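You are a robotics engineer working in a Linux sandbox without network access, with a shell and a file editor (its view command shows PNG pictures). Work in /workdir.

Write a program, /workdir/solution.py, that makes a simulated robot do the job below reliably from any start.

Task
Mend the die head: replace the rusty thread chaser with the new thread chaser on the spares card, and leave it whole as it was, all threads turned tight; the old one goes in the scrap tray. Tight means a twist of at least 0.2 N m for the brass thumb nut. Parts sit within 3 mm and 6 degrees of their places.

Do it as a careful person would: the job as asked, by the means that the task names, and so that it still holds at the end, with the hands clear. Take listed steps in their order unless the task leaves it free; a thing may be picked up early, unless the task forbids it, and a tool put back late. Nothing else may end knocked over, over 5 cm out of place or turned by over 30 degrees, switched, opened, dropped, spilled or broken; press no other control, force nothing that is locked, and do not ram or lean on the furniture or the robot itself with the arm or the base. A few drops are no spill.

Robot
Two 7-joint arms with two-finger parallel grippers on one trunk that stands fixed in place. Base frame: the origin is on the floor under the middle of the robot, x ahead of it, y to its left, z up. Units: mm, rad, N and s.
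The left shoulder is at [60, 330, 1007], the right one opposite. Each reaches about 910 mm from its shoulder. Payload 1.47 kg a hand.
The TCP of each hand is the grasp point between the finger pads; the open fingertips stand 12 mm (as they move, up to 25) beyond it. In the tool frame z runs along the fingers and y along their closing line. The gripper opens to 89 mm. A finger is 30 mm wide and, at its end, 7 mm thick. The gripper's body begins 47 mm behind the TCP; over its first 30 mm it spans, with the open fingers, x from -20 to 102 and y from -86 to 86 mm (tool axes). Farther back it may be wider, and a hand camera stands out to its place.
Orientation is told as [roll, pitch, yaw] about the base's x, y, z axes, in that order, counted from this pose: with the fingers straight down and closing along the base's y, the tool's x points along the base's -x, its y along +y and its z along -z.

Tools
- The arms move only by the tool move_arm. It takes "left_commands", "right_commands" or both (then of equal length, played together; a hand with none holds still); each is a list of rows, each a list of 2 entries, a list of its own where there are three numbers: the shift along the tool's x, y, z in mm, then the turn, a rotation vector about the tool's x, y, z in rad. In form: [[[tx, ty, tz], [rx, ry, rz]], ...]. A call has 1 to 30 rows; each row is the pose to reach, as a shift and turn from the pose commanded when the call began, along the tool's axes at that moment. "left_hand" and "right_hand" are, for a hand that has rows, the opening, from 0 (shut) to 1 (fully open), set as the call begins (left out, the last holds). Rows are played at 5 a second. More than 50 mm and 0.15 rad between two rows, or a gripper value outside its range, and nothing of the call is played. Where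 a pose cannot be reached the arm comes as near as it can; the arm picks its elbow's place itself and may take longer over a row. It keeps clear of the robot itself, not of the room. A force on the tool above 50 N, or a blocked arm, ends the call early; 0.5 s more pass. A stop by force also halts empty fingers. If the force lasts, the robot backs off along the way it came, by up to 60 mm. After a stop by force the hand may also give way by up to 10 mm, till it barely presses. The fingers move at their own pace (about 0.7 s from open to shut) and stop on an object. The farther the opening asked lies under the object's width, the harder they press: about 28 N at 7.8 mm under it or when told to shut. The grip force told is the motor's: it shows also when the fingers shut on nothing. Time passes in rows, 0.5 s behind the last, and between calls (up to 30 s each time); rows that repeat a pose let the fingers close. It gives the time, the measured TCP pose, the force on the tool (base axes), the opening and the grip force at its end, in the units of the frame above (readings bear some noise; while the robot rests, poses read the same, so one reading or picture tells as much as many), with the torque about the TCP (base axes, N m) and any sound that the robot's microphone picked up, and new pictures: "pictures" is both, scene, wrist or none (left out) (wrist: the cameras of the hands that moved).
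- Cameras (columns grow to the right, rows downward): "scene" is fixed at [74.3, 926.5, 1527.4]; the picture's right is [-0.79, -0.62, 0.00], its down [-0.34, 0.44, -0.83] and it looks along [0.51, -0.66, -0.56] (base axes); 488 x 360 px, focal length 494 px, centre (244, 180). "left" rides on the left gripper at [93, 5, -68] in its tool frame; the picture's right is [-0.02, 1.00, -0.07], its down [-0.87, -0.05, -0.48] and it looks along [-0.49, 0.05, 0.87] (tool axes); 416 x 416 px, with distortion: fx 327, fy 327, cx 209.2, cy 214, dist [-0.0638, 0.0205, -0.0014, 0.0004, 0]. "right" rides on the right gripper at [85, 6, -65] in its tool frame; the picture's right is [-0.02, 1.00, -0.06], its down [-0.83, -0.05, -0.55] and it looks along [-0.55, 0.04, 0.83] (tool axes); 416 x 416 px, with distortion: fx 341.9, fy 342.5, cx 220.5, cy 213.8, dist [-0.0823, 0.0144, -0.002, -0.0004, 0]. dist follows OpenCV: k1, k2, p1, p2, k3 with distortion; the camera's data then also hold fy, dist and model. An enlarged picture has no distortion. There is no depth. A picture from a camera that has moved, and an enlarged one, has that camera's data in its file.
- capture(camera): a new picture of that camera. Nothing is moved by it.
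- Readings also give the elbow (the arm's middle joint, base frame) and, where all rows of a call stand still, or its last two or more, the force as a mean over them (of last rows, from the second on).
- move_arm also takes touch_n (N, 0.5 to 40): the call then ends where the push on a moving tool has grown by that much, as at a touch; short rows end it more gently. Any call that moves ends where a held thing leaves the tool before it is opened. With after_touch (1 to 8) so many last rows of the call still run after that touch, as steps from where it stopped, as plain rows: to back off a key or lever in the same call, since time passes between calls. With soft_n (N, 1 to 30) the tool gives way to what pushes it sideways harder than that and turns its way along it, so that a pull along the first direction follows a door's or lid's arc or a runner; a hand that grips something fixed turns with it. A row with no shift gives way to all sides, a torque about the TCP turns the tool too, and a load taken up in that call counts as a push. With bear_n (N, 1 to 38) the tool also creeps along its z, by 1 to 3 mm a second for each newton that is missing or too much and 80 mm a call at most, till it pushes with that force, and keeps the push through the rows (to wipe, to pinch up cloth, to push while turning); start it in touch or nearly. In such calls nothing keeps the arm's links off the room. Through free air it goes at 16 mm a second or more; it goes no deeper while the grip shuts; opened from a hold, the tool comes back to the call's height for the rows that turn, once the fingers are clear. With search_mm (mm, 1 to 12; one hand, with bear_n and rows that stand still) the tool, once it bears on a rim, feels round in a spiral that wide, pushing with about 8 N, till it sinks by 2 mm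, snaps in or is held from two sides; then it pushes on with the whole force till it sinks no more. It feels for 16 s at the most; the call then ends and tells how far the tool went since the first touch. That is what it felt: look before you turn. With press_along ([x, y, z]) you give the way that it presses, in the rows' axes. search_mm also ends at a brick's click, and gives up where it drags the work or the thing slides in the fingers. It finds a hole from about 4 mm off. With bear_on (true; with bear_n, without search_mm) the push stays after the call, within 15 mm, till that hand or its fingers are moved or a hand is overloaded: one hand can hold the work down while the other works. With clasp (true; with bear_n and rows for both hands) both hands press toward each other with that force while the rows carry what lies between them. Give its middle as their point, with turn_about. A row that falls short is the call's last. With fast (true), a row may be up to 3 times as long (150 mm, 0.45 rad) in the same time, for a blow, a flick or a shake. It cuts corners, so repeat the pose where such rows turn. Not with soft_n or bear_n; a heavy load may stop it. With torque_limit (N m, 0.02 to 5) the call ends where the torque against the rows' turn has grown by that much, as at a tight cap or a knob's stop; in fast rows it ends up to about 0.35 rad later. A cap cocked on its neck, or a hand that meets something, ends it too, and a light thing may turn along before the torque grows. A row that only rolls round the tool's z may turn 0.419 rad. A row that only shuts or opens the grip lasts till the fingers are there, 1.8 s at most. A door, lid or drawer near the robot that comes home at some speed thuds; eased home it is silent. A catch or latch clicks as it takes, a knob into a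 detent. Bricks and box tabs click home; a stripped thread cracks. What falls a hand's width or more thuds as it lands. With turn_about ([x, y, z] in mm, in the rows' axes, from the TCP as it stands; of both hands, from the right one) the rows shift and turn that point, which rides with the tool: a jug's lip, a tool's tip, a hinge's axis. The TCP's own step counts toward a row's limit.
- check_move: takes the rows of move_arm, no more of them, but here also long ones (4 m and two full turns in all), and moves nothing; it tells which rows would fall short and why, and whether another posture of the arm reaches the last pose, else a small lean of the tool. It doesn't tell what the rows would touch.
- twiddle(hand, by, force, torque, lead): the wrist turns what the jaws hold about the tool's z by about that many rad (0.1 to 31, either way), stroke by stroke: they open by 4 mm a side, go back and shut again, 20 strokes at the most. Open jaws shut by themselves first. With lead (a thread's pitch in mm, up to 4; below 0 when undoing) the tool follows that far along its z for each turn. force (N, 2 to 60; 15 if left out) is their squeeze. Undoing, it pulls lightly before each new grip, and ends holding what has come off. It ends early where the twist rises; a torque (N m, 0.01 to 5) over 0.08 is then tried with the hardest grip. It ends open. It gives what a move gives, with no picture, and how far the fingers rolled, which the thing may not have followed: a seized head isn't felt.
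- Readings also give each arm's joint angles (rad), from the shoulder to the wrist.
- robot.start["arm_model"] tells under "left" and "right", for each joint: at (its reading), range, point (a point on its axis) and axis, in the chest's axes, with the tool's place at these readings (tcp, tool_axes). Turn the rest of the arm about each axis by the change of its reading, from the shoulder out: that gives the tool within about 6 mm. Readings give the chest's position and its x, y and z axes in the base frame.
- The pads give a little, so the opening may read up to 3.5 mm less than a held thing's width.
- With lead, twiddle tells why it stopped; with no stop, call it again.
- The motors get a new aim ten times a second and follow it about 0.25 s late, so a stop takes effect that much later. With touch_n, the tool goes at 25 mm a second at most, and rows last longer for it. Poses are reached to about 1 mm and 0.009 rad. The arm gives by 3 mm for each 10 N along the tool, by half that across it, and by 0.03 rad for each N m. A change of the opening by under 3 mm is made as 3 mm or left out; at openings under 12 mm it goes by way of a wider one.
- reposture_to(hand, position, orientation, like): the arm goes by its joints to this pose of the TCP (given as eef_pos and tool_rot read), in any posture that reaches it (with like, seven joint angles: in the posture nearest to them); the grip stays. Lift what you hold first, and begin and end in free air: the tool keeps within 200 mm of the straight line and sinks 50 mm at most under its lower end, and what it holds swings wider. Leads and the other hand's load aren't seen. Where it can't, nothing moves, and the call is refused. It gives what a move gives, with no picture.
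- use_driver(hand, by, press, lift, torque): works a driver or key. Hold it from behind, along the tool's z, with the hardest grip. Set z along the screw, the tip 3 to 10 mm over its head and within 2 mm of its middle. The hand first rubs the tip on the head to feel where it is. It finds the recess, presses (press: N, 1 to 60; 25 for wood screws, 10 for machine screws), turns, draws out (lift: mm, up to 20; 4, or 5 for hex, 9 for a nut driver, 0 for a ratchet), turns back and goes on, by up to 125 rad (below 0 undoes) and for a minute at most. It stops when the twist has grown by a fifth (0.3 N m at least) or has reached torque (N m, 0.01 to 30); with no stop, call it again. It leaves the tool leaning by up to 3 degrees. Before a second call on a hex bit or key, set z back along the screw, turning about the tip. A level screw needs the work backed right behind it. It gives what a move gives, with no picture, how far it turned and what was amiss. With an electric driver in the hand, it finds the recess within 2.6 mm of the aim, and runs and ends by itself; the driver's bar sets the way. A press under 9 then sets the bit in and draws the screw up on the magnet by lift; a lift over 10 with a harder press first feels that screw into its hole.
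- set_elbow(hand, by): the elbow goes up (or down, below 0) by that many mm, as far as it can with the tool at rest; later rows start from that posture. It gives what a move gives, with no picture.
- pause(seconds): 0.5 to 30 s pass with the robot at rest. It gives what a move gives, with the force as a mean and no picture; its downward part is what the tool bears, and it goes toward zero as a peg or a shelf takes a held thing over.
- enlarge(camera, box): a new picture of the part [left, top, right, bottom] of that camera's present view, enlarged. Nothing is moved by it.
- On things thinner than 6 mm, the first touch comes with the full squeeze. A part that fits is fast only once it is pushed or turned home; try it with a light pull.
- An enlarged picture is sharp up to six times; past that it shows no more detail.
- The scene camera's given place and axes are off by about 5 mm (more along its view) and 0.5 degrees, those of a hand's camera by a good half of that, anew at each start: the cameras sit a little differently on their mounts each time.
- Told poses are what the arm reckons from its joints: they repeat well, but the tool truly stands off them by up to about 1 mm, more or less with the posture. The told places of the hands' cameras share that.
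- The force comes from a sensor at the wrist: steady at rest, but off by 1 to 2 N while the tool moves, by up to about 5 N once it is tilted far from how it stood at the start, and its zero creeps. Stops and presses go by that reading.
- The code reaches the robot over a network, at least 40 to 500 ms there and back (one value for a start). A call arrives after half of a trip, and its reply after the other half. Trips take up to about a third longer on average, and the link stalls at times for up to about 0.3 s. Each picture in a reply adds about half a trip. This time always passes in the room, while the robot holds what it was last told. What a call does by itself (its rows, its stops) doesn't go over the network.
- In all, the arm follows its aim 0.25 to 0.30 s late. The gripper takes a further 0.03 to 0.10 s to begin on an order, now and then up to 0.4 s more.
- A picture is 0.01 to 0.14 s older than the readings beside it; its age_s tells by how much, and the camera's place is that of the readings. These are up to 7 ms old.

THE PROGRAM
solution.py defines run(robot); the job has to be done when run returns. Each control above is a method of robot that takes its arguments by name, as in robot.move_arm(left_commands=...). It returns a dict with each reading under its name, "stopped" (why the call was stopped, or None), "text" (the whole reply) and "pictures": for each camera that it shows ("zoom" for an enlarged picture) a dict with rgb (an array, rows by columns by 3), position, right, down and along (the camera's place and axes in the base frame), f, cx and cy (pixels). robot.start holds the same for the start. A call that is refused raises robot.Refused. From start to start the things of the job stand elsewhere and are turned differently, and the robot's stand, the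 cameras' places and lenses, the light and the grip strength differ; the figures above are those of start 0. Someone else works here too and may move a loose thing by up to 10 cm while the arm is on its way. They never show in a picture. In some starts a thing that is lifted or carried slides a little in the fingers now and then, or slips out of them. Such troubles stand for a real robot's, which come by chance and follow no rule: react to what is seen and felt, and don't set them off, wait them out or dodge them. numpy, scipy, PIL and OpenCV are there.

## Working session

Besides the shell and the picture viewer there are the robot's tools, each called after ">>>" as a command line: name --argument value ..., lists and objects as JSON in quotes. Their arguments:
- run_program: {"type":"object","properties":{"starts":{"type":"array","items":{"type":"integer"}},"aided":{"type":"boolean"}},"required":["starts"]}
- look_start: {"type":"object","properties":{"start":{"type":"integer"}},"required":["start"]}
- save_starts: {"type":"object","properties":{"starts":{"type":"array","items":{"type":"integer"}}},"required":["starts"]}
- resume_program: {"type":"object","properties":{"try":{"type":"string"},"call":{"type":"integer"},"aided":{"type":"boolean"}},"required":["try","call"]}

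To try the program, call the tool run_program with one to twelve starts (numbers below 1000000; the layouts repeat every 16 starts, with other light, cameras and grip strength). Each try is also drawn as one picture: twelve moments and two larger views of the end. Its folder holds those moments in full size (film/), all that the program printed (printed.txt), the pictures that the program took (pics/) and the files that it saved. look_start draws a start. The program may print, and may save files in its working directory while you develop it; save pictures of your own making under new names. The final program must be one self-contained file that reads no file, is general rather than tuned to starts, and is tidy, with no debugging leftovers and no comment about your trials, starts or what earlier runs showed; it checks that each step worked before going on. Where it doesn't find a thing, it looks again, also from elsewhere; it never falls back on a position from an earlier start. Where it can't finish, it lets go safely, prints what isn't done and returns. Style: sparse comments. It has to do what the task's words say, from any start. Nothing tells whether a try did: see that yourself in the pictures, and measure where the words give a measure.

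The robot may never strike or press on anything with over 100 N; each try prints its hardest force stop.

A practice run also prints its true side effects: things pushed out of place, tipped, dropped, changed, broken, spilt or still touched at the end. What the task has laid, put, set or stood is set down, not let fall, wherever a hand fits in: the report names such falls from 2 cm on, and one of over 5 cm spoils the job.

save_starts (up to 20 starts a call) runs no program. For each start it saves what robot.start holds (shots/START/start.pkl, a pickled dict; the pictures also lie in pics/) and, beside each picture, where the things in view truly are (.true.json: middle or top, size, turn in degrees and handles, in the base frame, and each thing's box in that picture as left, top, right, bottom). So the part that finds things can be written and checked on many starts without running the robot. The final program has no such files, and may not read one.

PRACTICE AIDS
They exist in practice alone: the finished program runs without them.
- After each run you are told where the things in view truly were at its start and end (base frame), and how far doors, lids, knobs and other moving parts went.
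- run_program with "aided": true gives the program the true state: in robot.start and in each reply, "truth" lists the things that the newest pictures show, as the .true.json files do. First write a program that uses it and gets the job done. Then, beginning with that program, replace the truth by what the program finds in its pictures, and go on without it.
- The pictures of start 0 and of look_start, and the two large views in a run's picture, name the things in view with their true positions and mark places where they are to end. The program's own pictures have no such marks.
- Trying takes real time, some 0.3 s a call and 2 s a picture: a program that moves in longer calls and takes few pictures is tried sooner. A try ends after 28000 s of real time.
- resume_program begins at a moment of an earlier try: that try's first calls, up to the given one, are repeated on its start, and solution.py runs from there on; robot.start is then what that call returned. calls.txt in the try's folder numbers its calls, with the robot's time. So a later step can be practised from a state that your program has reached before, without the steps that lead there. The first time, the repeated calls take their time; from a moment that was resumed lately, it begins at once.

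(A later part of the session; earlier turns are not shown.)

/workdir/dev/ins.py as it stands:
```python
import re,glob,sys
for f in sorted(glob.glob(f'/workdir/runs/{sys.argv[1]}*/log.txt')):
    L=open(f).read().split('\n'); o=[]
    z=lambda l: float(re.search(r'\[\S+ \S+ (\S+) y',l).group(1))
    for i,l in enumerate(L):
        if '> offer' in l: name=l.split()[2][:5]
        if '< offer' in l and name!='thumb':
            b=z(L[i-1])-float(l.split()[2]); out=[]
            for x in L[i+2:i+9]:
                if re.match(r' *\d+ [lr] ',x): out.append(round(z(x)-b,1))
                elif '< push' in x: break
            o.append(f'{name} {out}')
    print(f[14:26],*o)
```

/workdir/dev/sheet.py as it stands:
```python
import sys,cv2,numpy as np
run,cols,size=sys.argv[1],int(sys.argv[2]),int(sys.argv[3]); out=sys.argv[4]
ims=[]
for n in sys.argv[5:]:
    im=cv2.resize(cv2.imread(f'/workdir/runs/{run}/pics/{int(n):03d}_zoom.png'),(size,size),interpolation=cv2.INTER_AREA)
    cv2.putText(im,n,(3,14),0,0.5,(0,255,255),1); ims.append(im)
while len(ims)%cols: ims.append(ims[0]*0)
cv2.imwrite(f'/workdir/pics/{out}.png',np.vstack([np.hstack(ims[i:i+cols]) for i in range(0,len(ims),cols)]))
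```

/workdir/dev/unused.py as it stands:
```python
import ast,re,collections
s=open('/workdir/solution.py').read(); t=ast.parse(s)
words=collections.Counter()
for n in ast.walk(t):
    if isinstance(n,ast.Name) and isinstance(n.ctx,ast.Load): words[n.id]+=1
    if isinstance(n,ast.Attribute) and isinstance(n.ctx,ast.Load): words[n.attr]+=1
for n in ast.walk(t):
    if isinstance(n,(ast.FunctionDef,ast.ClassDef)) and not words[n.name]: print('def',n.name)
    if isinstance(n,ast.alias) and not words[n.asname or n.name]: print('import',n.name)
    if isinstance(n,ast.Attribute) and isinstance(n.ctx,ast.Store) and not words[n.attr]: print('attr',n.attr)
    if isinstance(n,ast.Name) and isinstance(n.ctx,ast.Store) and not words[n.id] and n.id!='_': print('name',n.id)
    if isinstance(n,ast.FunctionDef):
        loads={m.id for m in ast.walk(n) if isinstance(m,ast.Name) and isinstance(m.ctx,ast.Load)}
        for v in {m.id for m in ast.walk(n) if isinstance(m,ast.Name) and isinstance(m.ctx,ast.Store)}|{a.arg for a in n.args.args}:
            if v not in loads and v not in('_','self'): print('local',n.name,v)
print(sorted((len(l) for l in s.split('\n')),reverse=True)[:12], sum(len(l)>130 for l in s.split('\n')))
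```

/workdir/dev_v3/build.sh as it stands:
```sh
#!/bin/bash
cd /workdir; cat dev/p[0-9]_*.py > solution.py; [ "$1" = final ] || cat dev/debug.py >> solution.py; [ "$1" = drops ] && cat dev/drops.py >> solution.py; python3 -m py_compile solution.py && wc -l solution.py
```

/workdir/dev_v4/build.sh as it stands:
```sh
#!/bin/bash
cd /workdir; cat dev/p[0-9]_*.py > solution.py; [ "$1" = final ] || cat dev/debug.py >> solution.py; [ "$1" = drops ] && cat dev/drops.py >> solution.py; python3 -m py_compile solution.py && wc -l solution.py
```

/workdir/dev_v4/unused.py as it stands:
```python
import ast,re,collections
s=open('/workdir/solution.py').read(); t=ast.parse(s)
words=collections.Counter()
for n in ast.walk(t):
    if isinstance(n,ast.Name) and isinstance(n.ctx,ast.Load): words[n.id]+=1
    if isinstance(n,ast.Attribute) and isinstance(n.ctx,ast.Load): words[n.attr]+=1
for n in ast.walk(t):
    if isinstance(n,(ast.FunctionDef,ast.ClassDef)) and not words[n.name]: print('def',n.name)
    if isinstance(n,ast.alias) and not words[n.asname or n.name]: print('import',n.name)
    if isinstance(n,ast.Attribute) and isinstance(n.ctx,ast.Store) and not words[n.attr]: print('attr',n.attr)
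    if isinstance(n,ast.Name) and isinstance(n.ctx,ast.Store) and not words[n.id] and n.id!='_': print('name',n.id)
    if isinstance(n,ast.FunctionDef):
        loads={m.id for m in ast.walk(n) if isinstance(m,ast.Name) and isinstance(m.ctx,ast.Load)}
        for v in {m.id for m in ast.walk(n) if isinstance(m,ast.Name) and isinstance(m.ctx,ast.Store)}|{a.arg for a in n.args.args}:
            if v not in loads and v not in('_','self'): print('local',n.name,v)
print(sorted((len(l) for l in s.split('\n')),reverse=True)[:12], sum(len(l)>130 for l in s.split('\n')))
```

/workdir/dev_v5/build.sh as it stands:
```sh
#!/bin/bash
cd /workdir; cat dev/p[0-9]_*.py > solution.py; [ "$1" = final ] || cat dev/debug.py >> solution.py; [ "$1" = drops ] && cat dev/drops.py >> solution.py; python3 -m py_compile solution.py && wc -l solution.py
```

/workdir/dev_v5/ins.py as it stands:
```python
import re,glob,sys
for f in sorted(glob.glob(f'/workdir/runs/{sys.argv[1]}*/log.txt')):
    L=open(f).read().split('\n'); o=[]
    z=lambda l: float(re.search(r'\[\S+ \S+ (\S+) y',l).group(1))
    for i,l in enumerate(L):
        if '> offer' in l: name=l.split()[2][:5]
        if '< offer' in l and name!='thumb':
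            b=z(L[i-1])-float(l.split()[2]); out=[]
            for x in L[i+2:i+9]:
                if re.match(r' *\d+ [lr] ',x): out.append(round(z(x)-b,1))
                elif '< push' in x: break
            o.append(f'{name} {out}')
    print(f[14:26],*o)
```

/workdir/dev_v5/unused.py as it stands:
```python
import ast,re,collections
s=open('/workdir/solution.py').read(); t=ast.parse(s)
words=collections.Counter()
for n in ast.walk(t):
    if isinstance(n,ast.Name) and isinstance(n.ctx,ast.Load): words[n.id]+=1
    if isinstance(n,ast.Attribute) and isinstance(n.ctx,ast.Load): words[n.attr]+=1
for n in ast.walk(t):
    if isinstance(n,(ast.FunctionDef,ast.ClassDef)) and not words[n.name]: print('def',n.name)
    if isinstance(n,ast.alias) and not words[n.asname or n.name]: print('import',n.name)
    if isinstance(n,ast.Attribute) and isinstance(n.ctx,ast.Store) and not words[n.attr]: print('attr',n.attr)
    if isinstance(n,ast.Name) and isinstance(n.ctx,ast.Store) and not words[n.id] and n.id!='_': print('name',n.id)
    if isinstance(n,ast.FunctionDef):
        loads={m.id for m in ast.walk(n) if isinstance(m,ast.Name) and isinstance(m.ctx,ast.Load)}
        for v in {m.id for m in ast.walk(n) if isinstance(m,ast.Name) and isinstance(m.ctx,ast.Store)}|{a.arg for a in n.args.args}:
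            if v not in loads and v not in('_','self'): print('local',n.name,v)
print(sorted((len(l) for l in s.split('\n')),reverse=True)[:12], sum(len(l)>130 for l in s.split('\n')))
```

```bash
cd /workdir && sed -n '262,296p' runs/039_start161/calls.txt | cut -c1-150 | tr '\n' ';'; echo; awk '/> insert new/,/< attempt/' runs/040_start161/log.txt | sed 's/^ *//' | cut -c1-190 | head -75; cat dev/c0.txt dev/c1.txt | sed 's/^[^[]*\[\([^]]*\)\].*/\1/' | python3 -c "
import sys,numpy as np; a=np.loadtxt(sys.stdin); print(a.mean(0),a.std(0),abs(a).max(0))"; python3 dev/sheet.py 039_start161 4 330 s161 308 312 313 316 345 347 352 354
```

```text
262 453.2 s move_arm;263 454.7 s move_arm;264 456.8 s move_arm;265 456.9 s enlarge;266 459.3 s move_arm;267 459.4 s enlarge;268 461.1 s move_arm;269 463.5 s move_arm;270 464.8 s move_arm;271 464.9 s enlarge;272 466.7 s move_arm;273 467.5 s move_arm;274 471.4 s move_arm;275 471.6 s enlarge;276 471.7 s enlarge;277 473.3 s move_arm;278 473.4 s enlarge;279 473.6 s enlarge;280 475.2 s move_arm;281 476.7 s move_arm;282 478.0 s move_arm;283 479.3 s move_arm;284 480.5 s move_arm;285 483.6 s move_arm;286 489.5 s move_arm;287 491.1 s move_arm;288 492.5 s move_arm;289 493.8 s move_arm;290 495.3 s move_arm;291 498.4 s move_arm;292 499.5 s reposture_to;293 501.0 s move_arm;294 503.6 s move_arm;295 503.7 s enlarge;296 506.9 s move_arm;
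> insert new thread chaser@[654.8 -227.6 743.3 y70.8 t0.0]
> fetch new thread chaser@[654.8 -227.6 743.3 y70.8 t0.0] 
> restand new thread chaser@[654.8 -227.6 743.3 y70.8 t0.0] 
> ways_up new thread chaser@[654.8 -227.6 743.3 y70.8 t0.0] (14)  3 -0.10
< ways_up <generator object Handler.ways_up at 0x7fc99495ae80> cpu 0.0
> ways_up new thread chaser@[706.8 -191.7 743.5 y70.8 t0.0] ([ 706.   -194.    743.45])  3 0.10
< ways_up <generator object Handler.ways_up at 0x7fc99495b100> cpu 0.0
> ways_up new thread chaser@[707.9 -192.4 743.5 y40.8 t0.0] ([ 706.   -194.    743.45])  3 0.10
< ways_up <generator object Handler.ways_up at 0x7fc99495b100> cpu 0.0
> ways_up new thread chaser@[705.5 -191.6 743.5 y100.8 t0.0] ([ 706.   -194.    743.45])  3 0.10
< ways_up <generator object Handler.ways_up at 0x7fc99495b100> cpu 0.0
> pick new thread chaser@[654.8 -227.6 743.3 y70.8 t0.0] (right,G[-2.5 -0.0 36.8 y-90.0 t180.0]w33.9h6.0,[708.4 -193.5 743.5 y10.8 t0.0])
> reach_for new thread chaser@[654.8 -227.6 743.3 y70.8 t0.0] right G[-2.5 -0.0 36.8 y-90.0 t180.0]w33.9h6.0
> retire
468 r 4 [561.3 -340.9 999.8 y-17.0 t179.8] e [ 1.3 -0.9 -0.2] F [ 1.2 -0.6  0.1] M -0.01 w 61.2 0.1 j [-1.2  0.9  1.7]   
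469 r 6 [654.7 -229.4 875.5 y-18.9 t179.9] e [0.7 0.5 0. ] F [ 0.7 -0.2 -0.1] M 0.0 w 54.3 0.2 j [-0.7  1.1  1.3]   
look 46
support new thread chaser@[654.4 -228.2 743.3 y71.3 t0.0] s0.991 (v46) 0.87
472 r 8 [654.2 -230.1 795.3 y-18.5 t179.9] e [0.6 0.4 0.1] F [ 0.8 -0.3 -0.2] M -0.01 w 41.0 0.1 j [-0.7  1.1  1.2]   
look 47
support new thread chaser@[653.8 -227.6 745.1 y71.4 t0.0] s0.991 (v47) 0.86
474 r 4 [654.4 -230.2 797.7 y-18.5 t179.8] e [ 1.4 -0.2  0.7] F [0.7 0.1 0.1] M -0.01 w 41.0 0.0 j [-0.7  1.1  1.2] {'touch_n': 5}  
475 r 3 [653.1 -229.8 797.5 y-18.5 t179.8] e [0.9 0.1 0.9] F [ 1.1 -0.4  0.3] M 0.0 w 41.0 0.1 j [-0.7  1.1  1.2] {'touch_n': 5}  
477 r 8 [652.7 -229.7 782.4 y-18.5 t179.8] e [-0.3  0.3  0.5] F [0.4 0.2 0.2] M 0.0 w 41.0 0.0 j [-0.7  1.2  1.2] {'touch_n': 5}  
479 r 1 [652.7 -229.8 782.4 y-18.5 t179.8] e [-0.3  0.2  0.5] F [0.1 0.  0.4] M 0.0 w 33.4 18.5 j [-0.7  1.2  1.2]   
> take new thread chaser@[653.8 -227.6 745.1 y71.4 t0.0]
look 48
481 r 5 [653.7 -229.6 799.8 y-18.5 t179.7] e [ 0.7  0.4 -0.1] F [ 0.6 -0.4 -0.4] M -0.01 w 33.4 18.7 j [-0.7  1.1  1.3] {'touch_n': 25}  
> carry [708.4 -193.5 743.5 y10.8 t0.0]
482 r 1 [652.9 -229.6 810.9 y-18.5 t179.9] e [-0.1  0.4 -0.2] F [ 0.5 -0.4 -0.5] M -0.01 w 33.4 18.9 j [-0.7  1.1  1.3]   
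484 r 10 [705.6 -193.1 811.2 y-78.8 t180.0] e [-0.2 -0.2  0.1] F [ 0.7 -0.1 -0.3] M -0.01 w 33.4 18.4 j [-0.4  1.1  1.1]   
> check_slide
look 49
support new thread chaser@[708.3 -193.5 773.5 y11.3 t1.1] s0.991 (v49) 0.86
support new thread chaser@[708.5 -194.4 772.2 y11.3 t1.5] s0.991 (v49) 0.89
support new thread chaser@[708.5 -194.5 772.0 y11.3 t1.6] s0.991 (v49) 0.89
support new thread chaser@[708.1 -192.5 768.0 y11.3 t3.5] s0.991 (v49) 0.30
> set_down [708.4 -193.5 743.5 y10.8 t0.0]
485 r 1 [705.7 -193.2 808.6 y-79.3 t179.9] e [-0.1 -0.3 -0.5] F [ 0.4 -0.2 -0.5] M -0.01 w 33.4 17.6 j [-0.4  1.1  1.1]   
488 r 18 [706.1 -192.7 782.3 y-79.3 t179.9] e [0. 0. 0.] F [0.7 0.  0.1] M 0.0 w 33.4 18.7 j [-0.4  1.2  1.1] {'touch_n': 3.5} row 12 (right hand): the force on the tool changed by as much a
> release new thread chaser@[708.8 -193.3 744.6 y10.8 t0.0]
489 r 1 [706.0 -192.7 782.3 y-79.3 t179.9] e [-0.1  0.   0. ] F [ 0.5 -0.1 -0.3] M -0.01 w 42.2 0.0 j [-0.4  1.2  1.1]   
491 r 3 [706.0 -192.5 796.7 y-79.3 t179.9] e [-0.1  0.2  0.1] F [ 0.8  0.  -0.2] M -0.01 w 42.2 0.0 j [-0.4  1.2  1.1] {'touch_n': 15}  
< set_down True cpu 0.0
> check_standing new thread chaser@[708.8 -193.3 744.6 y10.8 t0.0]
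492 r 5 [705.1 -192.3 875.6 y-79.2 t179.9] e [-1.   0.4  0.1] F [ 0.4 -0.2  0.1] M -0.01 w 42.2 0.0 j [-0.4  1.1  1.1]   
494 r 2 [705.8 -193.0 875.6 y-79.2 t179.9] e [-0.2 -0.3  0.1] F [ 0.3 -0.2  0.4] M -0.02 w 54.0 0.0 j [-0.4  1.1  1.1]   
look 50
support new thread chaser@[708.4 -192.4 744.7 y10.6 t0.0] s0.991 (v50) 0.85
> retire
497 r 11 [410.7 -340.8 999.9 y-17.1 t179.7] e [ 0.7 -0.8 -0.1] F [ 0.3 -0.1 -0.1] M 0.0 w 54.0 0.1 j [-1.7  1.1  2.2]   
> pick new thread chaser@[708.4 -192.4 744.7 y10.6 t0.0] (right,G[0.0 0.0 38.1 y-0.0 t180.0]w11.5h6.0,[676.7 8.9 768.9 y-79.3 t0.0])
> reach_for new thread chaser@[708.4 -192.4 744.7 y10.6 t0.0] right G[0.0 0.0 38.1 y-0.0 t180.0]w11.5h6.0
499 r 4 [560.5 -340.1 1000.0 y-17.1 t179.8] e [ 0.5 -0.1  0. ] F [ 0.3 -0.1  0. ] M -0.02 w 54.0 0.0 j [-1.3  0.7  1.6]   
502 r 7 [708.5 -192.6 876.1 y10.6 t179.7] e [ 0.1 -0.2  0.6] F [ 0.3 -0.3  0.1] M -0.01 w 27.0 0.0 j [-0.4  1.1  1.1]   
look 51
support new thread chaser@[708.9 -193.3 744.8 y10.2 t0.0] s0.991 (v51) 0.83
504 r 8 [709.3 -193.1 798.6 y10.1 t179.7] e [0.4 0.2 0.6] F [ 0.5 -0.6  0.6] M -0.01 w 14.8 0.1 j [-0.4  1.2  1.1]   
look 52
support new thread chaser@[708.5 -193.4 744.7 y10.8 t0.0] s0.991 (v52) 0.87
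506 r 4 [709.3 -193.0 798.5 y10.6 t179.7] e [0.8 0.4 0.6] F [ 0.5 -0.1  0.5] M -0.01 w 14.8 0.1 j [-0.4  1.2  1.1] {'touch_n': 5}  
507 r 3 [708.2 -193.4 798.5 y11.1 t179.7] e [0.2 0.2 0.9] F [ 0.9 -0.3  0.5] M -0.01 w 14.8 0.0 j [-0.4  1.2  1.1] {'touch_n': 5}  
509 r 8 [708.3 -192.8 783.3 y11.1 t179.7] e [-0.2  0.6  0.5] F [ 0.7 -0.3  0.1] M -0.01 w 14.8 0.0 j [-0.4  1.2  1.1] {'touch_n': 5}  
511 r 1 [708.3 -192.8 783.3 y11.1 t179.8] e [-0.2  0.6  0.5] F [ 0.8 -0.2  0.1] M 0.0 w 11.8 18.0 j [-0.4  1.2  1.1]   
> take new thread chaser@[708.5 -193.4 744.7 y10.8 t0.0]
look 53
512 r 5 [709.0 -193.2 801.8 y11.1 t179.8] e [0.5 0.2 1. ] F [ 0.4 -0.2 -0.5] M -0.01 w 11.8 18.0 j [-0.4  1.2  1.1] {'touch_n': 25}  
< fetch [676.7 8.9 768.9 y-79.3 t0.0] cpu 1.8
> offer new thread chaser@[709.2 -193.2 762.9 y11.1 t1.3] 37.75
> carry [676.7 8.9 768.9 y-79.3 t0.0]
513 r 1 [708.3 -193.0 812.7 y11.1 t179.7] e [-0.2  0.4  0.3] F [ 0.7 -0.1 -0.4] M -0.01 w 11.8 17.7 j [-0.4  1.2  1.1]   
517 r 16 [676.8 9.4 841.9 y-79.3 t179.6] e [0.1 0.2 0.5] F [ 0.3 -0.3 -0.1] M 0.0 w 11.8 17.8 j [0.2 1.2 0.9]   
look 54
> check_slide
look 55
[ 0.49452055  0.38424658 -0.05410959] [2.31581167 1.54665739 3.05419376] [6.9 5.4 7.8]
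```

View /workdir/pics/s161.png

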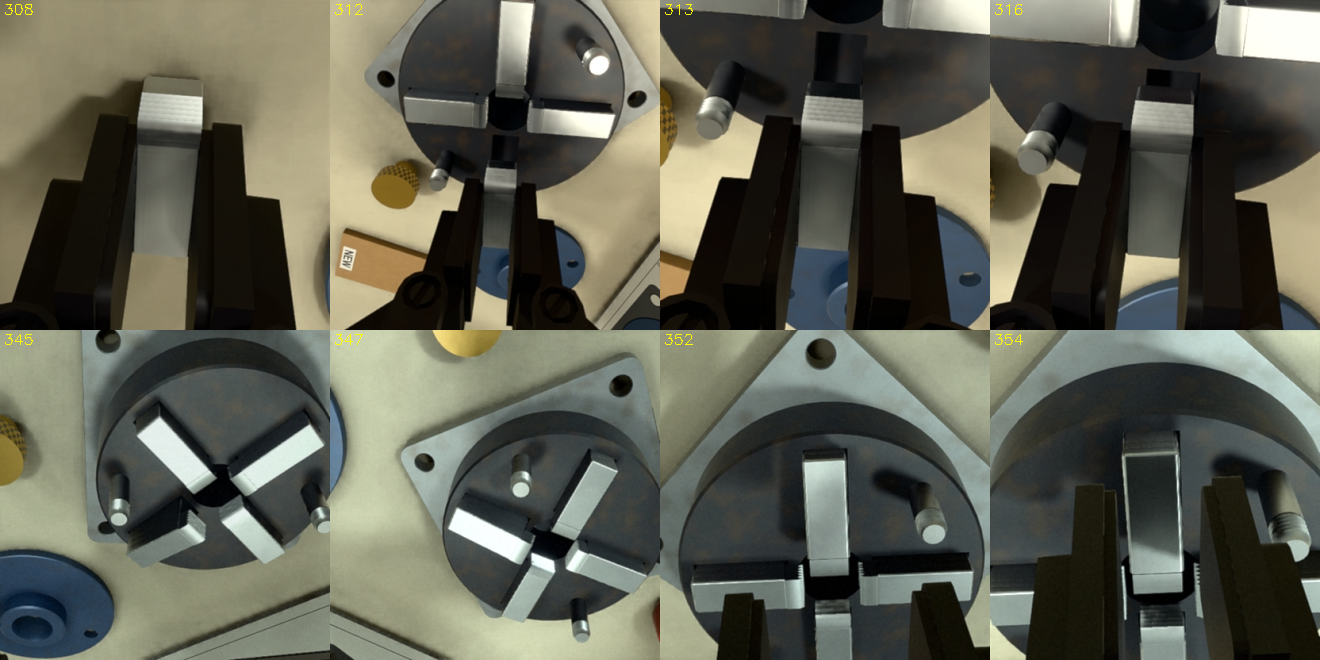

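```bash
cd /workdir/dev && awk 'length>120{print FILENAME": "FNR}' p[0-9]*.py; ./build.sh; rm -rf ../dev_v6; mkdir ../dev_v6; cp p[0-9]_*.py debug.py ../dev_v6; df -h /workdir | tail -1
```

```text
1999 solution.py
/dev/vda        252G  6.5G   75G   8% /
```

>>> run_program --starts '[165,168,169,170,171,172,173,174,175,176,177,178]'

```text
start 165: the program ran to its end; ended at 1286 s after 696 calls; force stops 0; side effects: none; picture: runs/041_start165/film.png
truly, at the start (base frame, mm): die head body middle [686.0, -42.0, 774.0], turned -96.0 degrees; thread chaser middle [667.0, -58.0, 780.0], turned -141.0 degrees; thread chaser middle [574.0, -56.0, 756.0], turned 53.0 degrees; thread chaser middle [671.0, -23.0, 780.0], turned 129.0 degrees; die head cover middle [686.0, -42.0, 798.0], turned -96.0 degrees; brass thumb nut middle [690.0, -5.0, 809.0], turned 108.0 degrees; brass thumb nut middle [682.0, -79.0, 808.0], turned -114.0 degrees; scrap tray top [629.0, 161.0, 750.0], turned -124.0 degrees; spares card middle [627.0, -214.0, 749.0], turned -98.0 degrees; scrap tray middle [629.0, 161.0, 758.0], turned -124.0 degrees
truly, at the end (base frame, mm): die head body middle [686.0, -42.0, 774.0], turned -96.0 degrees; thread chaser middle [705.0, -27.0, 780.0], turned 38.0 degrees; thread chaser middle [670.0, -24.0, 780.0], turned 129.0 degrees; die head cover middle [686.0, -42.0, 798.0], turned -97.0 degrees; brass thumb nut middle [690.0, -5.0, 807.0], turned -79.0 degrees; brass thumb nut middle [681.0, -79.0, 807.0], turned 29.0 degrees; rusty thread chaser middle [630.0, 161.0, 760.0], turned 40.0 degrees; scrap tray top [629.0, 161.0, 750.0], turned -124.0 degrees; spares card middle [627.0, -214.0, 749.0], turned -98.0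 degrees; scrap tray middle [629.0, 161.0, 758.0], turned -124.0 degrees
mishap: the new thread chaser slipped out of the fingers
done: the die head is mended

start 168: the program ran to its end; ended at 938 s after 513 calls; force stops 0; side effects: none; picture: runs/041_start168/film.png
truly, at the start (base frame, mm): die head body middle [648.0, 70.0, 761.0], turned -105.0 degrees; thread chaser middle [626.0, 57.0, 766.0], turned -150.0 degrees; thread chaser middle [674.0, 185.0, 741.0], turned 121.0 degrees; die head cover middle [648.0, 70.0, 786.0], turned -105.0 degrees; brass thumb nut middle [659.0, 107.0, 794.0], turned -105.0 degrees; brass thumb nut middle [638.0, 32.0, 794.0], turned -105.0 degrees; scrap tray top [603.0, 322.0, 734.0], turned -74.0 degrees; spares card middle [643.0, -91.0, 733.0], turned -95.0 degrees; scrap tray middle [603.0, 322.0, 743.0], turned -74.0 degrees
truly, at the end (base frame, mm): die head body middle [648.0, 70.0, 761.0], turned -105.0 degrees; thread chaser middle [635.0, 92.0, 766.0], turned 120.0 degrees; die head cover middle [648.0, 70.0, 786.0], turned -105.0 degrees; brass thumb nut middle [658.0, 107.0, 794.0], turned -55.0 degrees; brass thumb nut middle [638.0, 32.0, 795.0], turned 31.0 degrees; rusty thread chaser middle [604.0, 322.0, 745.0], turned 30.0 degrees; scrap tray top [603.0, 322.0, 734.0], turned -74.0 degrees; scrap tray middle [603.0, 322.0, 743.0], turned -74.0 degrees; spares card middle [643.0, -91.0, 733.0], turned -95.0 degrees
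done: the die head is mended

start 169: the program ran to its end; ended at 1240 s after 600 calls; force stops 0; side effects: none; picture: runs/041_start169/film.png
truly, at the start (base frame, mm): die head body middle [676.0, -2.0, 777.0], turned -160.0 degrees; thread chaser middle [652.0, 9.0, 783.0], turned 155.0 degrees; thread chaser middle [665.0, -26.0, 783.0], turned -115.0 degrees; thread chaser middle [676.0, -233.0, 757.0], turned -156.0 degrees; die head cover middle [676.0, -2.0, 802.0], turned -160.0 degrees; brass thumb nut middle [712.0, 11.0, 811.0], turned -160.0 degrees; brass thumb nut middle [639.0, -15.0, 812.0], turned 123.0 degrees; scrap tray top [672.0, 239.0, 751.0], turned 18.0 degrees; spares card middle [616.0, -165.0, 750.0], turned -69.0 degrees; scrap tray middle [672.0, 239.0, 759.0], turned 18.0 degrees
truly, at the end (base frame, mm): die head body middle [675.0, -2.0, 777.0], turned -160.0 degrees; thread chaser middle [652.0, 9.0, 783.0], turned 155.0 degrees; die head cover middle [676.0, -1.0, 802.0], turned -160.0 degrees; brass thumb nut middle [712.0, 12.0, 811.0], turned -138.0 degrees; brass thumb nut middle [639.0, -15.0, 811.0], turned 77.0 degrees; rusty thread chaser middle [672.0, 240.0, 761.0], turned 34.0 degrees; scrap tray top [672.0, 239.0, 751.0], turned 18.0 degrees; spares card middle [616.0, -165.0, 750.0], turned -69.0 degrees; scrap tray middle [672.0, 239.0, 759.0], turned 18.0 degrees
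done: the die head is mended

start 170: the program ran to its end; ended at 929 s after 561 calls; force stops 0; side effects: none; picture: runs/041_start170/film.png
truly, at the start (base frame, mm): die head body middle [640.0, -26.0, 767.0], turned -109.0 degrees; thread chaser middle [617.0, -37.0, 773.0], turned -154.0 degrees; thread chaser middle [726.0, 65.0, 748.0], turned -77.0 degrees; thread chaser middle [629.0, -3.0, 773.0], turned 116.0 degrees; die head cover middle [640.0, -26.0, 792.0], turned -109.0 degrees; brass thumb nut middle [653.0, 10.0, 802.0], turned -128.0 degrees; brass thumb nut middle [628.0, -62.0, 800.0], turned -109.0 degrees; scrap tray top [646.0, 174.0, 741.0], turned -58.0 degrees; scrap tray middle [646.0, 174.0, 750.0], turned -58.0 degrees; spares card middle [622.0, -258.0, 741.0], turned -39.0 degrees
truly, at the end (base frame, mm): die head body middle [640.0, -26.0, 767.0], turned -109.0 degrees; thread chaser middle [663.0, -15.0, 773.0], turned 26.0 degrees; thread chaser middle [629.0, -3.0, 773.0], turned 116.0 degrees; die head cover middle [640.0, -26.0, 792.0], turned -109.0 degrees; brass thumb nut middle [653.0, 10.0, 800.0], turned -18.0 degrees; brass thumb nut middle [628.0, -62.0, 801.0], turned 113.0 degrees; rusty thread chaser middle [648.0, 175.0, 752.0], turned 26.0 degrees; scrap tray top [646.0, 174.0, 741.0], turned -58.0 degrees; spares card middle [622.0, -258.0, 741.0], turned -39.0 degrees; scrap tray middle [646.0, 174.0, 750.0], turned -58.0 degrees
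done: the die head is mended

start 171: the program ran to its end; ended at 772 s after 480 calls; force stops 0; side effects: none; picture: runs/041_start171/film.png
truly, at the start (base frame, mm): die head body middle [679.0, 15.0, 763.0], turned -75.0 degrees; thread chaser middle [592.0, -46.0, 744.0], turned -64.0 degrees; thread chaser middle [658.0, 28.0, 768.0], turned 150.0 degrees; die head cover middle [679.0, 15.0, 787.0], turned -75.0 degrees; brass thumb nut middle [670.0, 52.0, 797.0], turned 4.0 degrees; brass thumb nut middle [689.0, -21.0, 797.0], turned 33.0 degrees; scrap tray top [626.0, 229.0, 737.0], turned -103.0 degrees; scrap tray middle [626.0, 229.0, 745.0], turned -103.0 degrees; spares card middle [692.0, -143.0, 736.0], turned -111.0 degrees
truly, at the end (base frame, mm): die head body middle [679.0, 15.0, 763.0], turned -75.0 degrees; thread chaser middle [658.0, 28.0, 768.0], turned 150.0 degrees; die head cover middle [679.0, 16.0, 787.0], turned -75.0 degrees; brass thumb nut middle [670.0, 52.0, 796.0], turned -31.0 degrees; brass thumb nut middle [689.0, -21.0, 796.0], turned 64.0 degrees; rusty thread chaser middle [626.0, 230.0, 748.0], turned 30.0 degrees; scrap tray top [626.0, 229.0, 737.0], turned -103.0 degrees; scrap tray middle [626.0, 229.0, 745.0], turned -103.0 degrees; spares card middle [692.0, -143.0, 736.0], turned -111.0 degrees
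done: the die head is mended

start 172: the program ran to its end; ended at 942 s after 571 calls; force stops 0; side effects: none; picture: runs/041_start172/film.png
truly, at the start (base frame, mm): die head body middle [660.0, 27.0, 759.0], turned -124.0 degrees; thread chaser middle [631.0, -84.0, 741.0], turned -54.0 degrees; die head cover middle [660.0, 27.0, 783.0], turned -124.0 degrees; brass thumb nut middle [681.0, 58.0, 793.0], turned -177.0 degrees; brass thumb nut middle [640.0, -4.0, 794.0], turned 165.0 degrees; scrap tray top [607.0, 179.0, 734.0], turned -59.0 degrees; spares card middle [619.0, -158.0, 733.0], turned -95.0 degrees; scrap tray middle [607.0, 179.0, 742.0], turned -59.0 degrees
truly, at the end (base frame, mm): die head body middle [660.0, 27.0, 759.0], turned -124.0 degrees; thread chaser middle [656.0, 50.0, 765.0], turned 101.0 degrees; die head cover middle [659.0, 27.0, 783.0], turned -124.0 degrees; brass thumb nut middle [681.0, 57.0, 792.0], turned 17.0 degrees; brass thumb nut middle [639.0, -4.0, 792.0], turned 23.0 degrees; rusty thread chaser middle [607.0, 181.0, 745.0], turned 12.0 degrees; scrap tray top [607.0, 179.0, 734.0], turned -59.0 degrees; scrap tray middle [607.0, 179.0, 742.0], turned -59.0 degrees; spares card middle [619.0, -158.0, 733.0], turned -95.0 degrees
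done: the die head is mended

start 173: the program ran to its end; ended at 1008 s after 576 calls; force stops 0; side effects: none; picture: runs/041_start173/film.png
truly, at the start (base frame, mm): die head body middle [713.0, -99.0, 770.0], turned -80.0 degrees; thread chaser middle [699.0, -119.0, 775.0], turned -125.0 degrees; thread chaser middle [599.0, -160.0, 751.0], turned 148.0 degrees; thread chaser middle [693.0, -84.0, 775.0], turned 145.0 degrees; die head cover middle [714.0, -99.0, 794.0], turned -80.0 degrees; brass thumb nut middle [707.0, -62.0, 802.0], turned -80.0 degrees; brass thumb nut middle [720.0, -135.0, 803.0], turned 118.0 degrees; scrap tray top [687.0, 163.0, 745.0], turned -96.0 degrees; spares card middle [710.0, -263.0, 744.0], turned -106.0 degrees; leaflet middle [928.0, -107.0, 884.0], turned -94.0 degrees
truly, at the end (base frame, mm): die head body middle [713.0, -99.0, 770.0], turned -79.0 degrees; thread chaser middle [727.0, -78.0, 775.0], turned 56.0 degrees; thread chaser middle [693.0, -85.0, 775.0], turned 146.0 degrees; die head cover middle [713.0, -99.0, 794.0], turned -80.0 degrees; brass thumb nut middle [706.0, -62.0, 802.0], turned 109.0 degrees; brass thumb nut middle [720.0, -135.0, 803.0], turned 0.0 degrees; rusty thread chaser middle [686.0, 164.0, 755.0], turned 56.0 degrees; scrap tray top [687.0, 163.0, 745.0], turned -96.0 degrees; spares card middle [710.0, -263.0, 744.0], turned -106.0 degrees; scrap tray middle [687.0, 163.0, 753.0], turned -96.0 degrees
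mishap: the thumb nut slipped out of the fingers
done: the die head is mended

start 174: the program ran to its end; ended at 921 s after 547 calls; force stops 0; side effects: none; picture: runs/041_start174/film.png
truly, at the start (base frame, mm): die head body middle [660.0, -109.0, 766.0], turned -64.0 degrees; thread chaser middle [591.0, 9.0, 747.0], turned -125.0 degrees; thread chaser middle [637.0, -102.0, 771.0], turned 161.0 degrees; die head cover middle [660.0, -109.0, 790.0], turned -64.0 degrees; brass thumb nut middle [644.0, -76.0, 798.0], turned -64.0 degrees; brass thumb nut middle [677.0, -142.0, 800.0], turned 55.0 degrees; rusty thread chaser middle [653.0, -133.0, 771.0], turned -109.0 degrees; scrap tray top [684.0, 61.0, 741.0], turned -92.0 degrees; spares card middle [635.0, -341.0, 740.0], turned -42.0 degrees; scrap tray middle [684.0, 61.0, 749.0], turned -92.0 degrees
truly, at the end (base frame, mm): die head body middle [661.0, -109.0, 766.0], turned -64.0 degrees; thread chaser middle [652.0, -132.0, 771.0], turned -109.0 degrees; thread chaser middle [638.0, -102.0, 771.0], turned 161.0 degrees; die head cover middle [660.0, -109.0, 790.0], turned -65.0 degrees; brass thumb nut middle [644.0, -76.0, 798.0], turned 27.0 degrees; brass thumb nut middle [677.0, -142.0, 798.0], turned 5.0 degrees; rusty thread chaser middle [686.0, 63.0, 751.0], turned -139.0 degrees; scrap tray top [684.0, 61.0, 741.0], turned -92.0 degrees; spares card middle [635.0, -341.0, 740.0], turned -42.0 degrees
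done: the die head is mended

start 175: the program ran to its end; ended at 1077 s after 536 calls; force stops 0; side effects: none; picture: runs/041_start175/film.png
truly, at the start (base frame, mm): die head body middle [626.0, 136.0, 760.0], turned -118.0 degrees; thread chaser middle [602.0, 128.0, 765.0], turned -163.0 degrees; thread chaser middle [812.0, -104.0, 741.0], turned -145.0 degrees; die head cover middle [626.0, 136.0, 784.0], turned -118.0 degrees; brass thumb nut middle [643.0, 168.0, 793.0], turned 19.0 degrees; brass thumb nut middle [609.0, 103.0, 792.0], turned -118.0 degrees; scrap tray top [618.0, 353.0, 735.0], turned -95.0 degrees; spares card middle [665.0, -92.0, 734.0], turned -44.0 degrees; scrap tray middle [618.0, 353.0, 743.0], turned -95.0 degrees
truly, at the end (base frame, mm): die head body middle [626.0, 136.0, 760.0], turned -118.0 degrees; die head cover middle [625.0, 136.0, 784.0], turned -118.0 degrees; brass thumb nut middle [643.0, 168.0, 792.0], turned -47.0 degrees; brass thumb nut middle [608.0, 103.0, 792.0], turned 50.0 degrees; rusty thread chaser middle [616.0, 353.0, 745.0], turned 18.0 degrees; scrap tray top [618.0, 353.0, 735.0], turned -95.0 degrees; scrap tray middle [618.0, 353.0, 743.0], turned -95.0 degrees; spares card middle [665.0, -92.0, 734.0], turned -44.0 degrees
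done: the die head is mended

start 176: the program ran to its end; ended at 964 s after 564 calls; force stops 0; side effects: none; picture: runs/041_start176/film.png
truly, at the start (base frame, mm): die head body middle [675.0, 87.0, 768.0], turned -113.0 degrees; thread chaser middle [651.0, 77.0, 774.0], turned -158.0 degrees; thread chaser middle [719.0, -46.0, 749.0], turned -174.0 degrees; die head cover middle [676.0, 87.0, 794.0], turned -112.0 degrees; brass thumb nut middle [691.0, 123.0, 805.0], turned 144.0 degrees; brass thumb nut middle [660.0, 51.0, 802.0], turned -113.0 degrees; scrap tray top [601.0, 297.0, 742.0], turned 119.0 degrees; spares card middle [578.0, -103.0, 741.0], turned -126.0 degrees; scrap tray middle [601.0, 297.0, 750.0], turned 119.0 degrees
truly, at the end (base frame, mm): die head body middle [675.0, 87.0, 768.0], turned -113.0 degrees; thread chaser middle [700.0, 97.0, 774.0], turned 22.0 degrees; die head cover middle [675.0, 87.0, 794.0], turned -112.0 degrees; brass thumb nut middle [691.0, 123.0, 802.0], turned -9.0 degrees; brass thumb nut middle [660.0, 51.0, 803.0], turned 96.0 degrees; rusty thread chaser middle [601.0, 298.0, 753.0], turned 22.0 degrees; scrap tray top [601.0, 297.0, 742.0], turned 119.0 degrees; scrap tray middle [601.0, 297.0, 750.0], turned 119.0 degrees; spares card middle [578.0, -103.0, 741.0], turned -126.0 degrees
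done: the die head is mended

start 177: the program ran to its end; ended at 908 s after 556 calls; force stops 0; side effects: none; picture: runs/041_start177/film.png
truly, at the start (base frame, mm): die head body middle [671.0, 36.0, 774.0], turned -124.0 degrees; thread chaser middle [646.0, 31.0, 780.0], turned -169.0 degrees; thread chaser middle [654.0, -231.0, 754.0], turned 71.0 degrees; die head cover middle [671.0, 36.0, 799.0], turned -124.0 degrees; brass thumb nut middle [693.0, 68.0, 808.0], turned -17.0 degrees; brass thumb nut middle [649.0, 4.0, 808.0], turned -33.0 degrees; scrap tray top [663.0, 190.0, 748.0], turned -106.0 degrees; spares card middle [609.0, -146.0, 747.0], turned -99.0 degrees; scrap tray middle [663.0, 190.0, 756.0], turned -106.0 degrees
truly, at the end (base frame, mm): die head body middle [671.0, 36.0, 774.0], turned -124.0 degrees; die head cover middle [670.0, 36.0, 799.0], turned -125.0 degrees; brass thumb nut middle [693.0, 68.0, 807.0], turned -48.0 degrees; brass thumb nut middle [649.0, 4.0, 808.0], turned 93.0 degrees; rusty thread chaser middle [661.0, 190.0, 758.0], turned -169.0 degrees; scrap tray top [663.0, 190.0, 748.0], turned -106.0 degrees; spares card middle [609.0, -146.0, 747.0], turned -99.0 degrees; scrap tray middle [663.0, 190.0, 756.0], turned -106.0 degrees
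mishap: the thumb nut slipped out of the fingers
done: the die head is mended

start 178: the program ran to its end; ended at 1188 s after 594 calls; force stops 0; side effects: none; picture: runs/041_start178/film.png
truly, at the start (base frame, mm): die head body middle [632.0, 95.0, 774.0], turned -80.0 degrees; thread chaser middle [678.0, -128.0, 754.0], turned 64.0 degrees; die head cover middle [632.0, 95.0, 800.0], turned -80.0 degrees; brass thumb nut middle [625.0, 134.0, 810.0], turned -101.0 degrees; brass thumb nut middle [639.0, 55.0, 812.0], turned -37.0 degrees; rusty thread chaser middle [653.0, 79.0, 780.0], turned -35.0 degrees; scrap tray top [603.0, 246.0, 747.0], turned -165.0 degrees; scrap tray middle [603.0, 246.0, 755.0], turned -165.0 degrees; spares card middle [646.0, -57.0, 746.0], turned -86.0 degrees
truly, at the end (base frame, mm): die head body middle [632.0, 95.0, 774.0], turned -80.0 degrees; thread chaser middle [654.0, 80.0, 780.0], turned -35.0 degrees; die head cover middle [632.0, 94.0, 800.0], turned -80.0 degrees; brass thumb nut middle [625.0, 134.0, 809.0], turned -77.0 degrees; brass thumb nut middle [638.0, 56.0, 809.0], turned -176.0 degrees; rusty thread chaser middle [603.0, 248.0, 758.0], turned -155.0 degrees; scrap tray top [603.0, 246.0, 747.0], turned -165.0 degrees; scrap tray middle [603.0, 246.0, 755.0], turned -165.0 degrees; spares card middle [646.0, -57.0, 746.0], turned -86.0 degrees
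mishap: the new thread chaser does not sit right
done: the die head is mended
```

```bash
cd /workdir && awk '/> offer new/,/!! insert/' runs/041_start178/log.txt | sed 's/^ *//; s/thread chaser//; s/ j \[[^]]*\]//; s/, .press_along.*//; s/(.* hand): the force.*//' | cut -c1-170 | grep -v "^look\|track_head" | head -48; echo ...; grep -A22 "> locate new" runs/041_start178/log.txt | grep -c . ; grep "> pick new\|> insert new" runs/041_start178/log.txt | sed 's/^ *//' | cut -c1-170; cd dev; python3 ins.py 041 | cut -c1-150; python3 ins.py 038 | cut -c1-150
```

```text
> offer new @[678.6 -127.7 761.2 y64.5 t0.0] 37.75
> carry [657.1 79.1 769.1 y-34.9 t0.0]
584 r 1 [678.0 -129.0 812.7 y-115.4 t165.5] e [-0.1 -0.6 -0.6] F [-0.8 -0.8 -0.4] M -0.02 w 11.9 17.0   
588 r 16 [656.0 79.7 856.8 y145.4 t165.7] e [-0.3 -0.   0.5] F [-0.6 -0.3 -0.8] M 0.03 w 11.9 17.4   
> check_slide
support new @[656.6 79.4 816.4 y-34.5 t0.0] s1.024 (v43) 0.85
support new @[656.3 79.6 814.9 y-34.5 t2.1] s1.024 (v43) 0.93
support new @[656.0 79.8 814.8 y-34.5 t0.0] s1.024 (v43) 0.93
support new @[656.9 79.2 809.6 y-34.6 t6.9] s1.024 (v43) 0.79
support die head@[631.6 94.5 741.5 y100.0 t0.0] s1.024 (v42) 0.84
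592 r 5 [655.8 76.7 832.1 y145.5 t168.0] e [-0.4 -0.5  0.2] F [-0.5 -0.1 -0.9] M 0.02 w 11.9 17.3   
> check_slide
support new @[654.9 77.9 790.4 y-34.5 t0.7] s1.024 (v45) 0.95
support new @[655.0 77.9 790.5 y-34.5 t0.7] s1.024 (v45) 0.95
support new @[654.7 78.1 790.4 y-34.5 t2.6] s1.024 (v45) 0.95
support new @[655.4 77.6 785.3 y-34.5 t4.8] s1.024 (v45) 0.83
support die head@[631.5 94.5 741.7 y100.1 t0.0] s1.024 (v42,v44) 0.81
595 r 2 [656.0 77.1 826.5 y145.5 t168.0] e [-0.2 -0.2  0.4] F [-0.4 -0.3 -1. ] M 0.02 w 11.9 17.1   
597 r 4 [656.0 77.1 826.5 y145.5 t168.0] e [-0.2 -0.2  0.4] F [-0.4 -0.3 -0.9] M 0.02 w 11.9 17.2 {'touch_n': 5}  
598 r 3 [656.0 77.1 826.2 y145.0 t168.0] e [-0.4 -0.4  0.4] F [-0.4 -0.3 -0.9] M 0.02 w 11.9 16.6 {'touch_n': 5}  
< offer 16.34 cpu 1.2
> push_home 16.34 5.50
603 r 26 [656.5 77.2 810.1 y145.0 t168.0] e [0. 0. 0.] F [-0.2 -0.2 -0.2] M 0.03 w 11.9 17.1 {'touch_n': 4} row 20 
< push_home True cpu 0.0
> release new @[655.4 77.9 768.0 y-34.9 t0.0]
604 r 1 [656.5 77.2 810.0 y145.0 t168.0] e [ 0.   0.  -0.1] F [-0.4 -0.1 -0.5] M 0.03 w 15.1 0.0   
606 r 3 [656.7 77.3 824.7 y145.0 t168.0] e [0.2 0.1 0.4] F [-0.5 -0.3 -0.5] M 0.03 w 15.1 0.1 {'touch_n': 15}  
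> check_seated new @[655.4 77.9 768.0 y-34.9 t0.0]
> check_head
> look_at_head
> look_round [631.55  94.54 790.86] 90
> retire
608 r 4 [656.0 77.4 874.0 y145.0 t168.0] e [-0.5  0.2  0.3] F [-0.4 -0.3 -0.4] M 0.02 w 15.1 0.0   
615 r 30 [410.6 -340.6 1000.7 y-17.3 t179.9] e [ 0.6 -0.6  0.7] F [-0.5 -0.2 -0.2] M 0.01 w 15.1 0.0   
618 l 4 [561.3 340.8 999.6 y17.1 t179.5] e [ 1.3  0.8 -0.4] F [-0.1  1.2 -0.5] M 0.0 w 27.3 0.0   
620 l 8 [641.0 92.5 879.0 y-11.0 t179.8] e [ 0.1 -0.2 -1.9] F [-0.4  1.2 -0.5] M 0.01 w 80.5 0.0   
624 l 12 [635.6 103.4 879.6 y63.5 t179.7] e [-0.2  0.4 -1.3] F [-0.2  0.8 -0.5] M 0.01 w 80.5 0.1   
< look_round (v46,v47) cpu 0.1
< look_at_head (v46,v47) cpu 0.1
support die head@[633.2 95.4 743.1 y100.1 t0.0] s1.024 (v46,v47) 0.77
< check_head (v46,v47) cpu 0.6
> recognise new @[657.1 78.8 769.4 y-34.9 t0.0] new thread chaser@[657.1 78.8 769.4 y-34.9 t0.0] (v46,v47)
support new @[656.1 78.4 771.6 y-34.4 t1.7] s1.024 (v46,v47) 0.82
support new @[656.3 78.1 771.8 y145.0 t1.2] s1.024 (v46,v47) 0.65
support new @[656.7 78.4 771.6 y-34.9 t0.0] s1.024 (v46,v47) 0.80
< recognise True cpu 0.7
!! check_seated Trouble('the new  does not sit right')
!! insert Trouble('the new  does not sit right')
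...
47
> insert new thread chaser@[679.0 -127.8 743.2 y64.5 t0.0]
> pick new thread chaser@[679.0 -127.8 743.2 y64.5 t0.0] (right,G[-1.6 0.0 40.6 y180.0 t165.7]w11.9h6.0,[657.1 79.1 769.1 y-34.9 t0.0])
> insert new thread chaser@[657.5 79.3 769.3 y-35.1 t0.0]
041_start165 new [1.5] cover [0.7]
041_start168 new [0.4] cover [-0.5]
041_start169 new [-0.7] cover [0.6]
041_start170 new [0.2] cover [0.2]
041_start171 new [1.0] cover [0.5]
041_start172 new [1.7] cover [0.0]
041_start173 new [0.0] cover [1.1]
041_start174 new [10.8, 0.8, 0.8] cover [6.0, 0.2, 0.2]
041_start175 new [1.1] cover [-0.1]
041_start176 new [1.2] cover [6.5, 0.7, 0.7]
041_start177 new [0.9] cover [-0.4]
041_start178 new [0.2] cover [-0.3]
038_start143 new [8.8, 1.3, 1.3] cover [0.7]
038_start145 new [0.0] cover [0.1]
038_start146 new [-0.0] cover [0.1]
038_start147 new [13.5, 7.4, 7.2, 1.5, 1.2] cover [-0.2]
038_start148 new [10.5, 0.2, 0.2] cover [-0.4]
038_start149 new [1.6] cover [1.8]
038_start150 new [0.1] cover [0.6]
038_start151 new [11.5, 0.4, 0.4] cover [0.4]
038_start152 new [10.3, 0.3, 0.3] cover [-1.2]
038_start153 new [1.3] cover [0.3]
038_start154 new [-1.0] cover [-0.6]
038_start155 new [10.9, 10.9, 10.9, 0.2, 0.2] cover [0.6]
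```

```bash
cd /workdir/dev && ./build.sh final && python3 unused.py && grep -n "#" ../solution.py | grep -v "# ----" | cut -c1-150; grep -n "open(\|pickle\|truth\|imwrite" ../solution.py; cp ../solution.py ../final_042.py
```

```text
1939 solution.py
local edges eye
[120, 120, 120, 120, 120, 119, 119, 119, 119, 119, 119, 118] 0
16:USUAL_BENCH_HEIGHT = 740.0  # only aims the first look
21:SQUEEZE = 2.2  # how far under a carried part's width the jaws are set
362:    # Outline of one finger as its camera sees it; y counts from the pad, z from the tip.
390:PALM_BOXES = np.array([[(-12, -84, -80), (12, 84, -45)],  # the fingers' links
391:                       [(-26, -52, -70), (26, 52, -45)], [(-33, -52, -105), (33, 52, -70)],  # the housing
392:                       [(-58, -18, -115), (-30, 18, -72)],  # the block on its back
393:                       [(30, -35, -77), (103, 35, -47)], [(30, -35, -105), (118, 35, -77)],  # the camera
394:                       [(-45, -55, -250), (50, 55, -105)]])  # the wrist
408:# Nominal sizes of the die head's parts in mm; their common scale is measured.
442:    tool: np.ndarray  # in the part's frame
445:    stance: np.ndarray  # in which the part can be set down from it
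446:    hold: float = 6.0  # how far the pads reach over what they pinch
1188:        self.variety, self.chance = 0.0, np.random.default_rng(0)  # so that a second try differs from the first
1240:        if arm.at_rest:  # straight ahead first: close to the shoulder, a turn of the hand may flip the arm's posture
1393:        self.in_vain = []  # tool poses at which a grasp has failed
```

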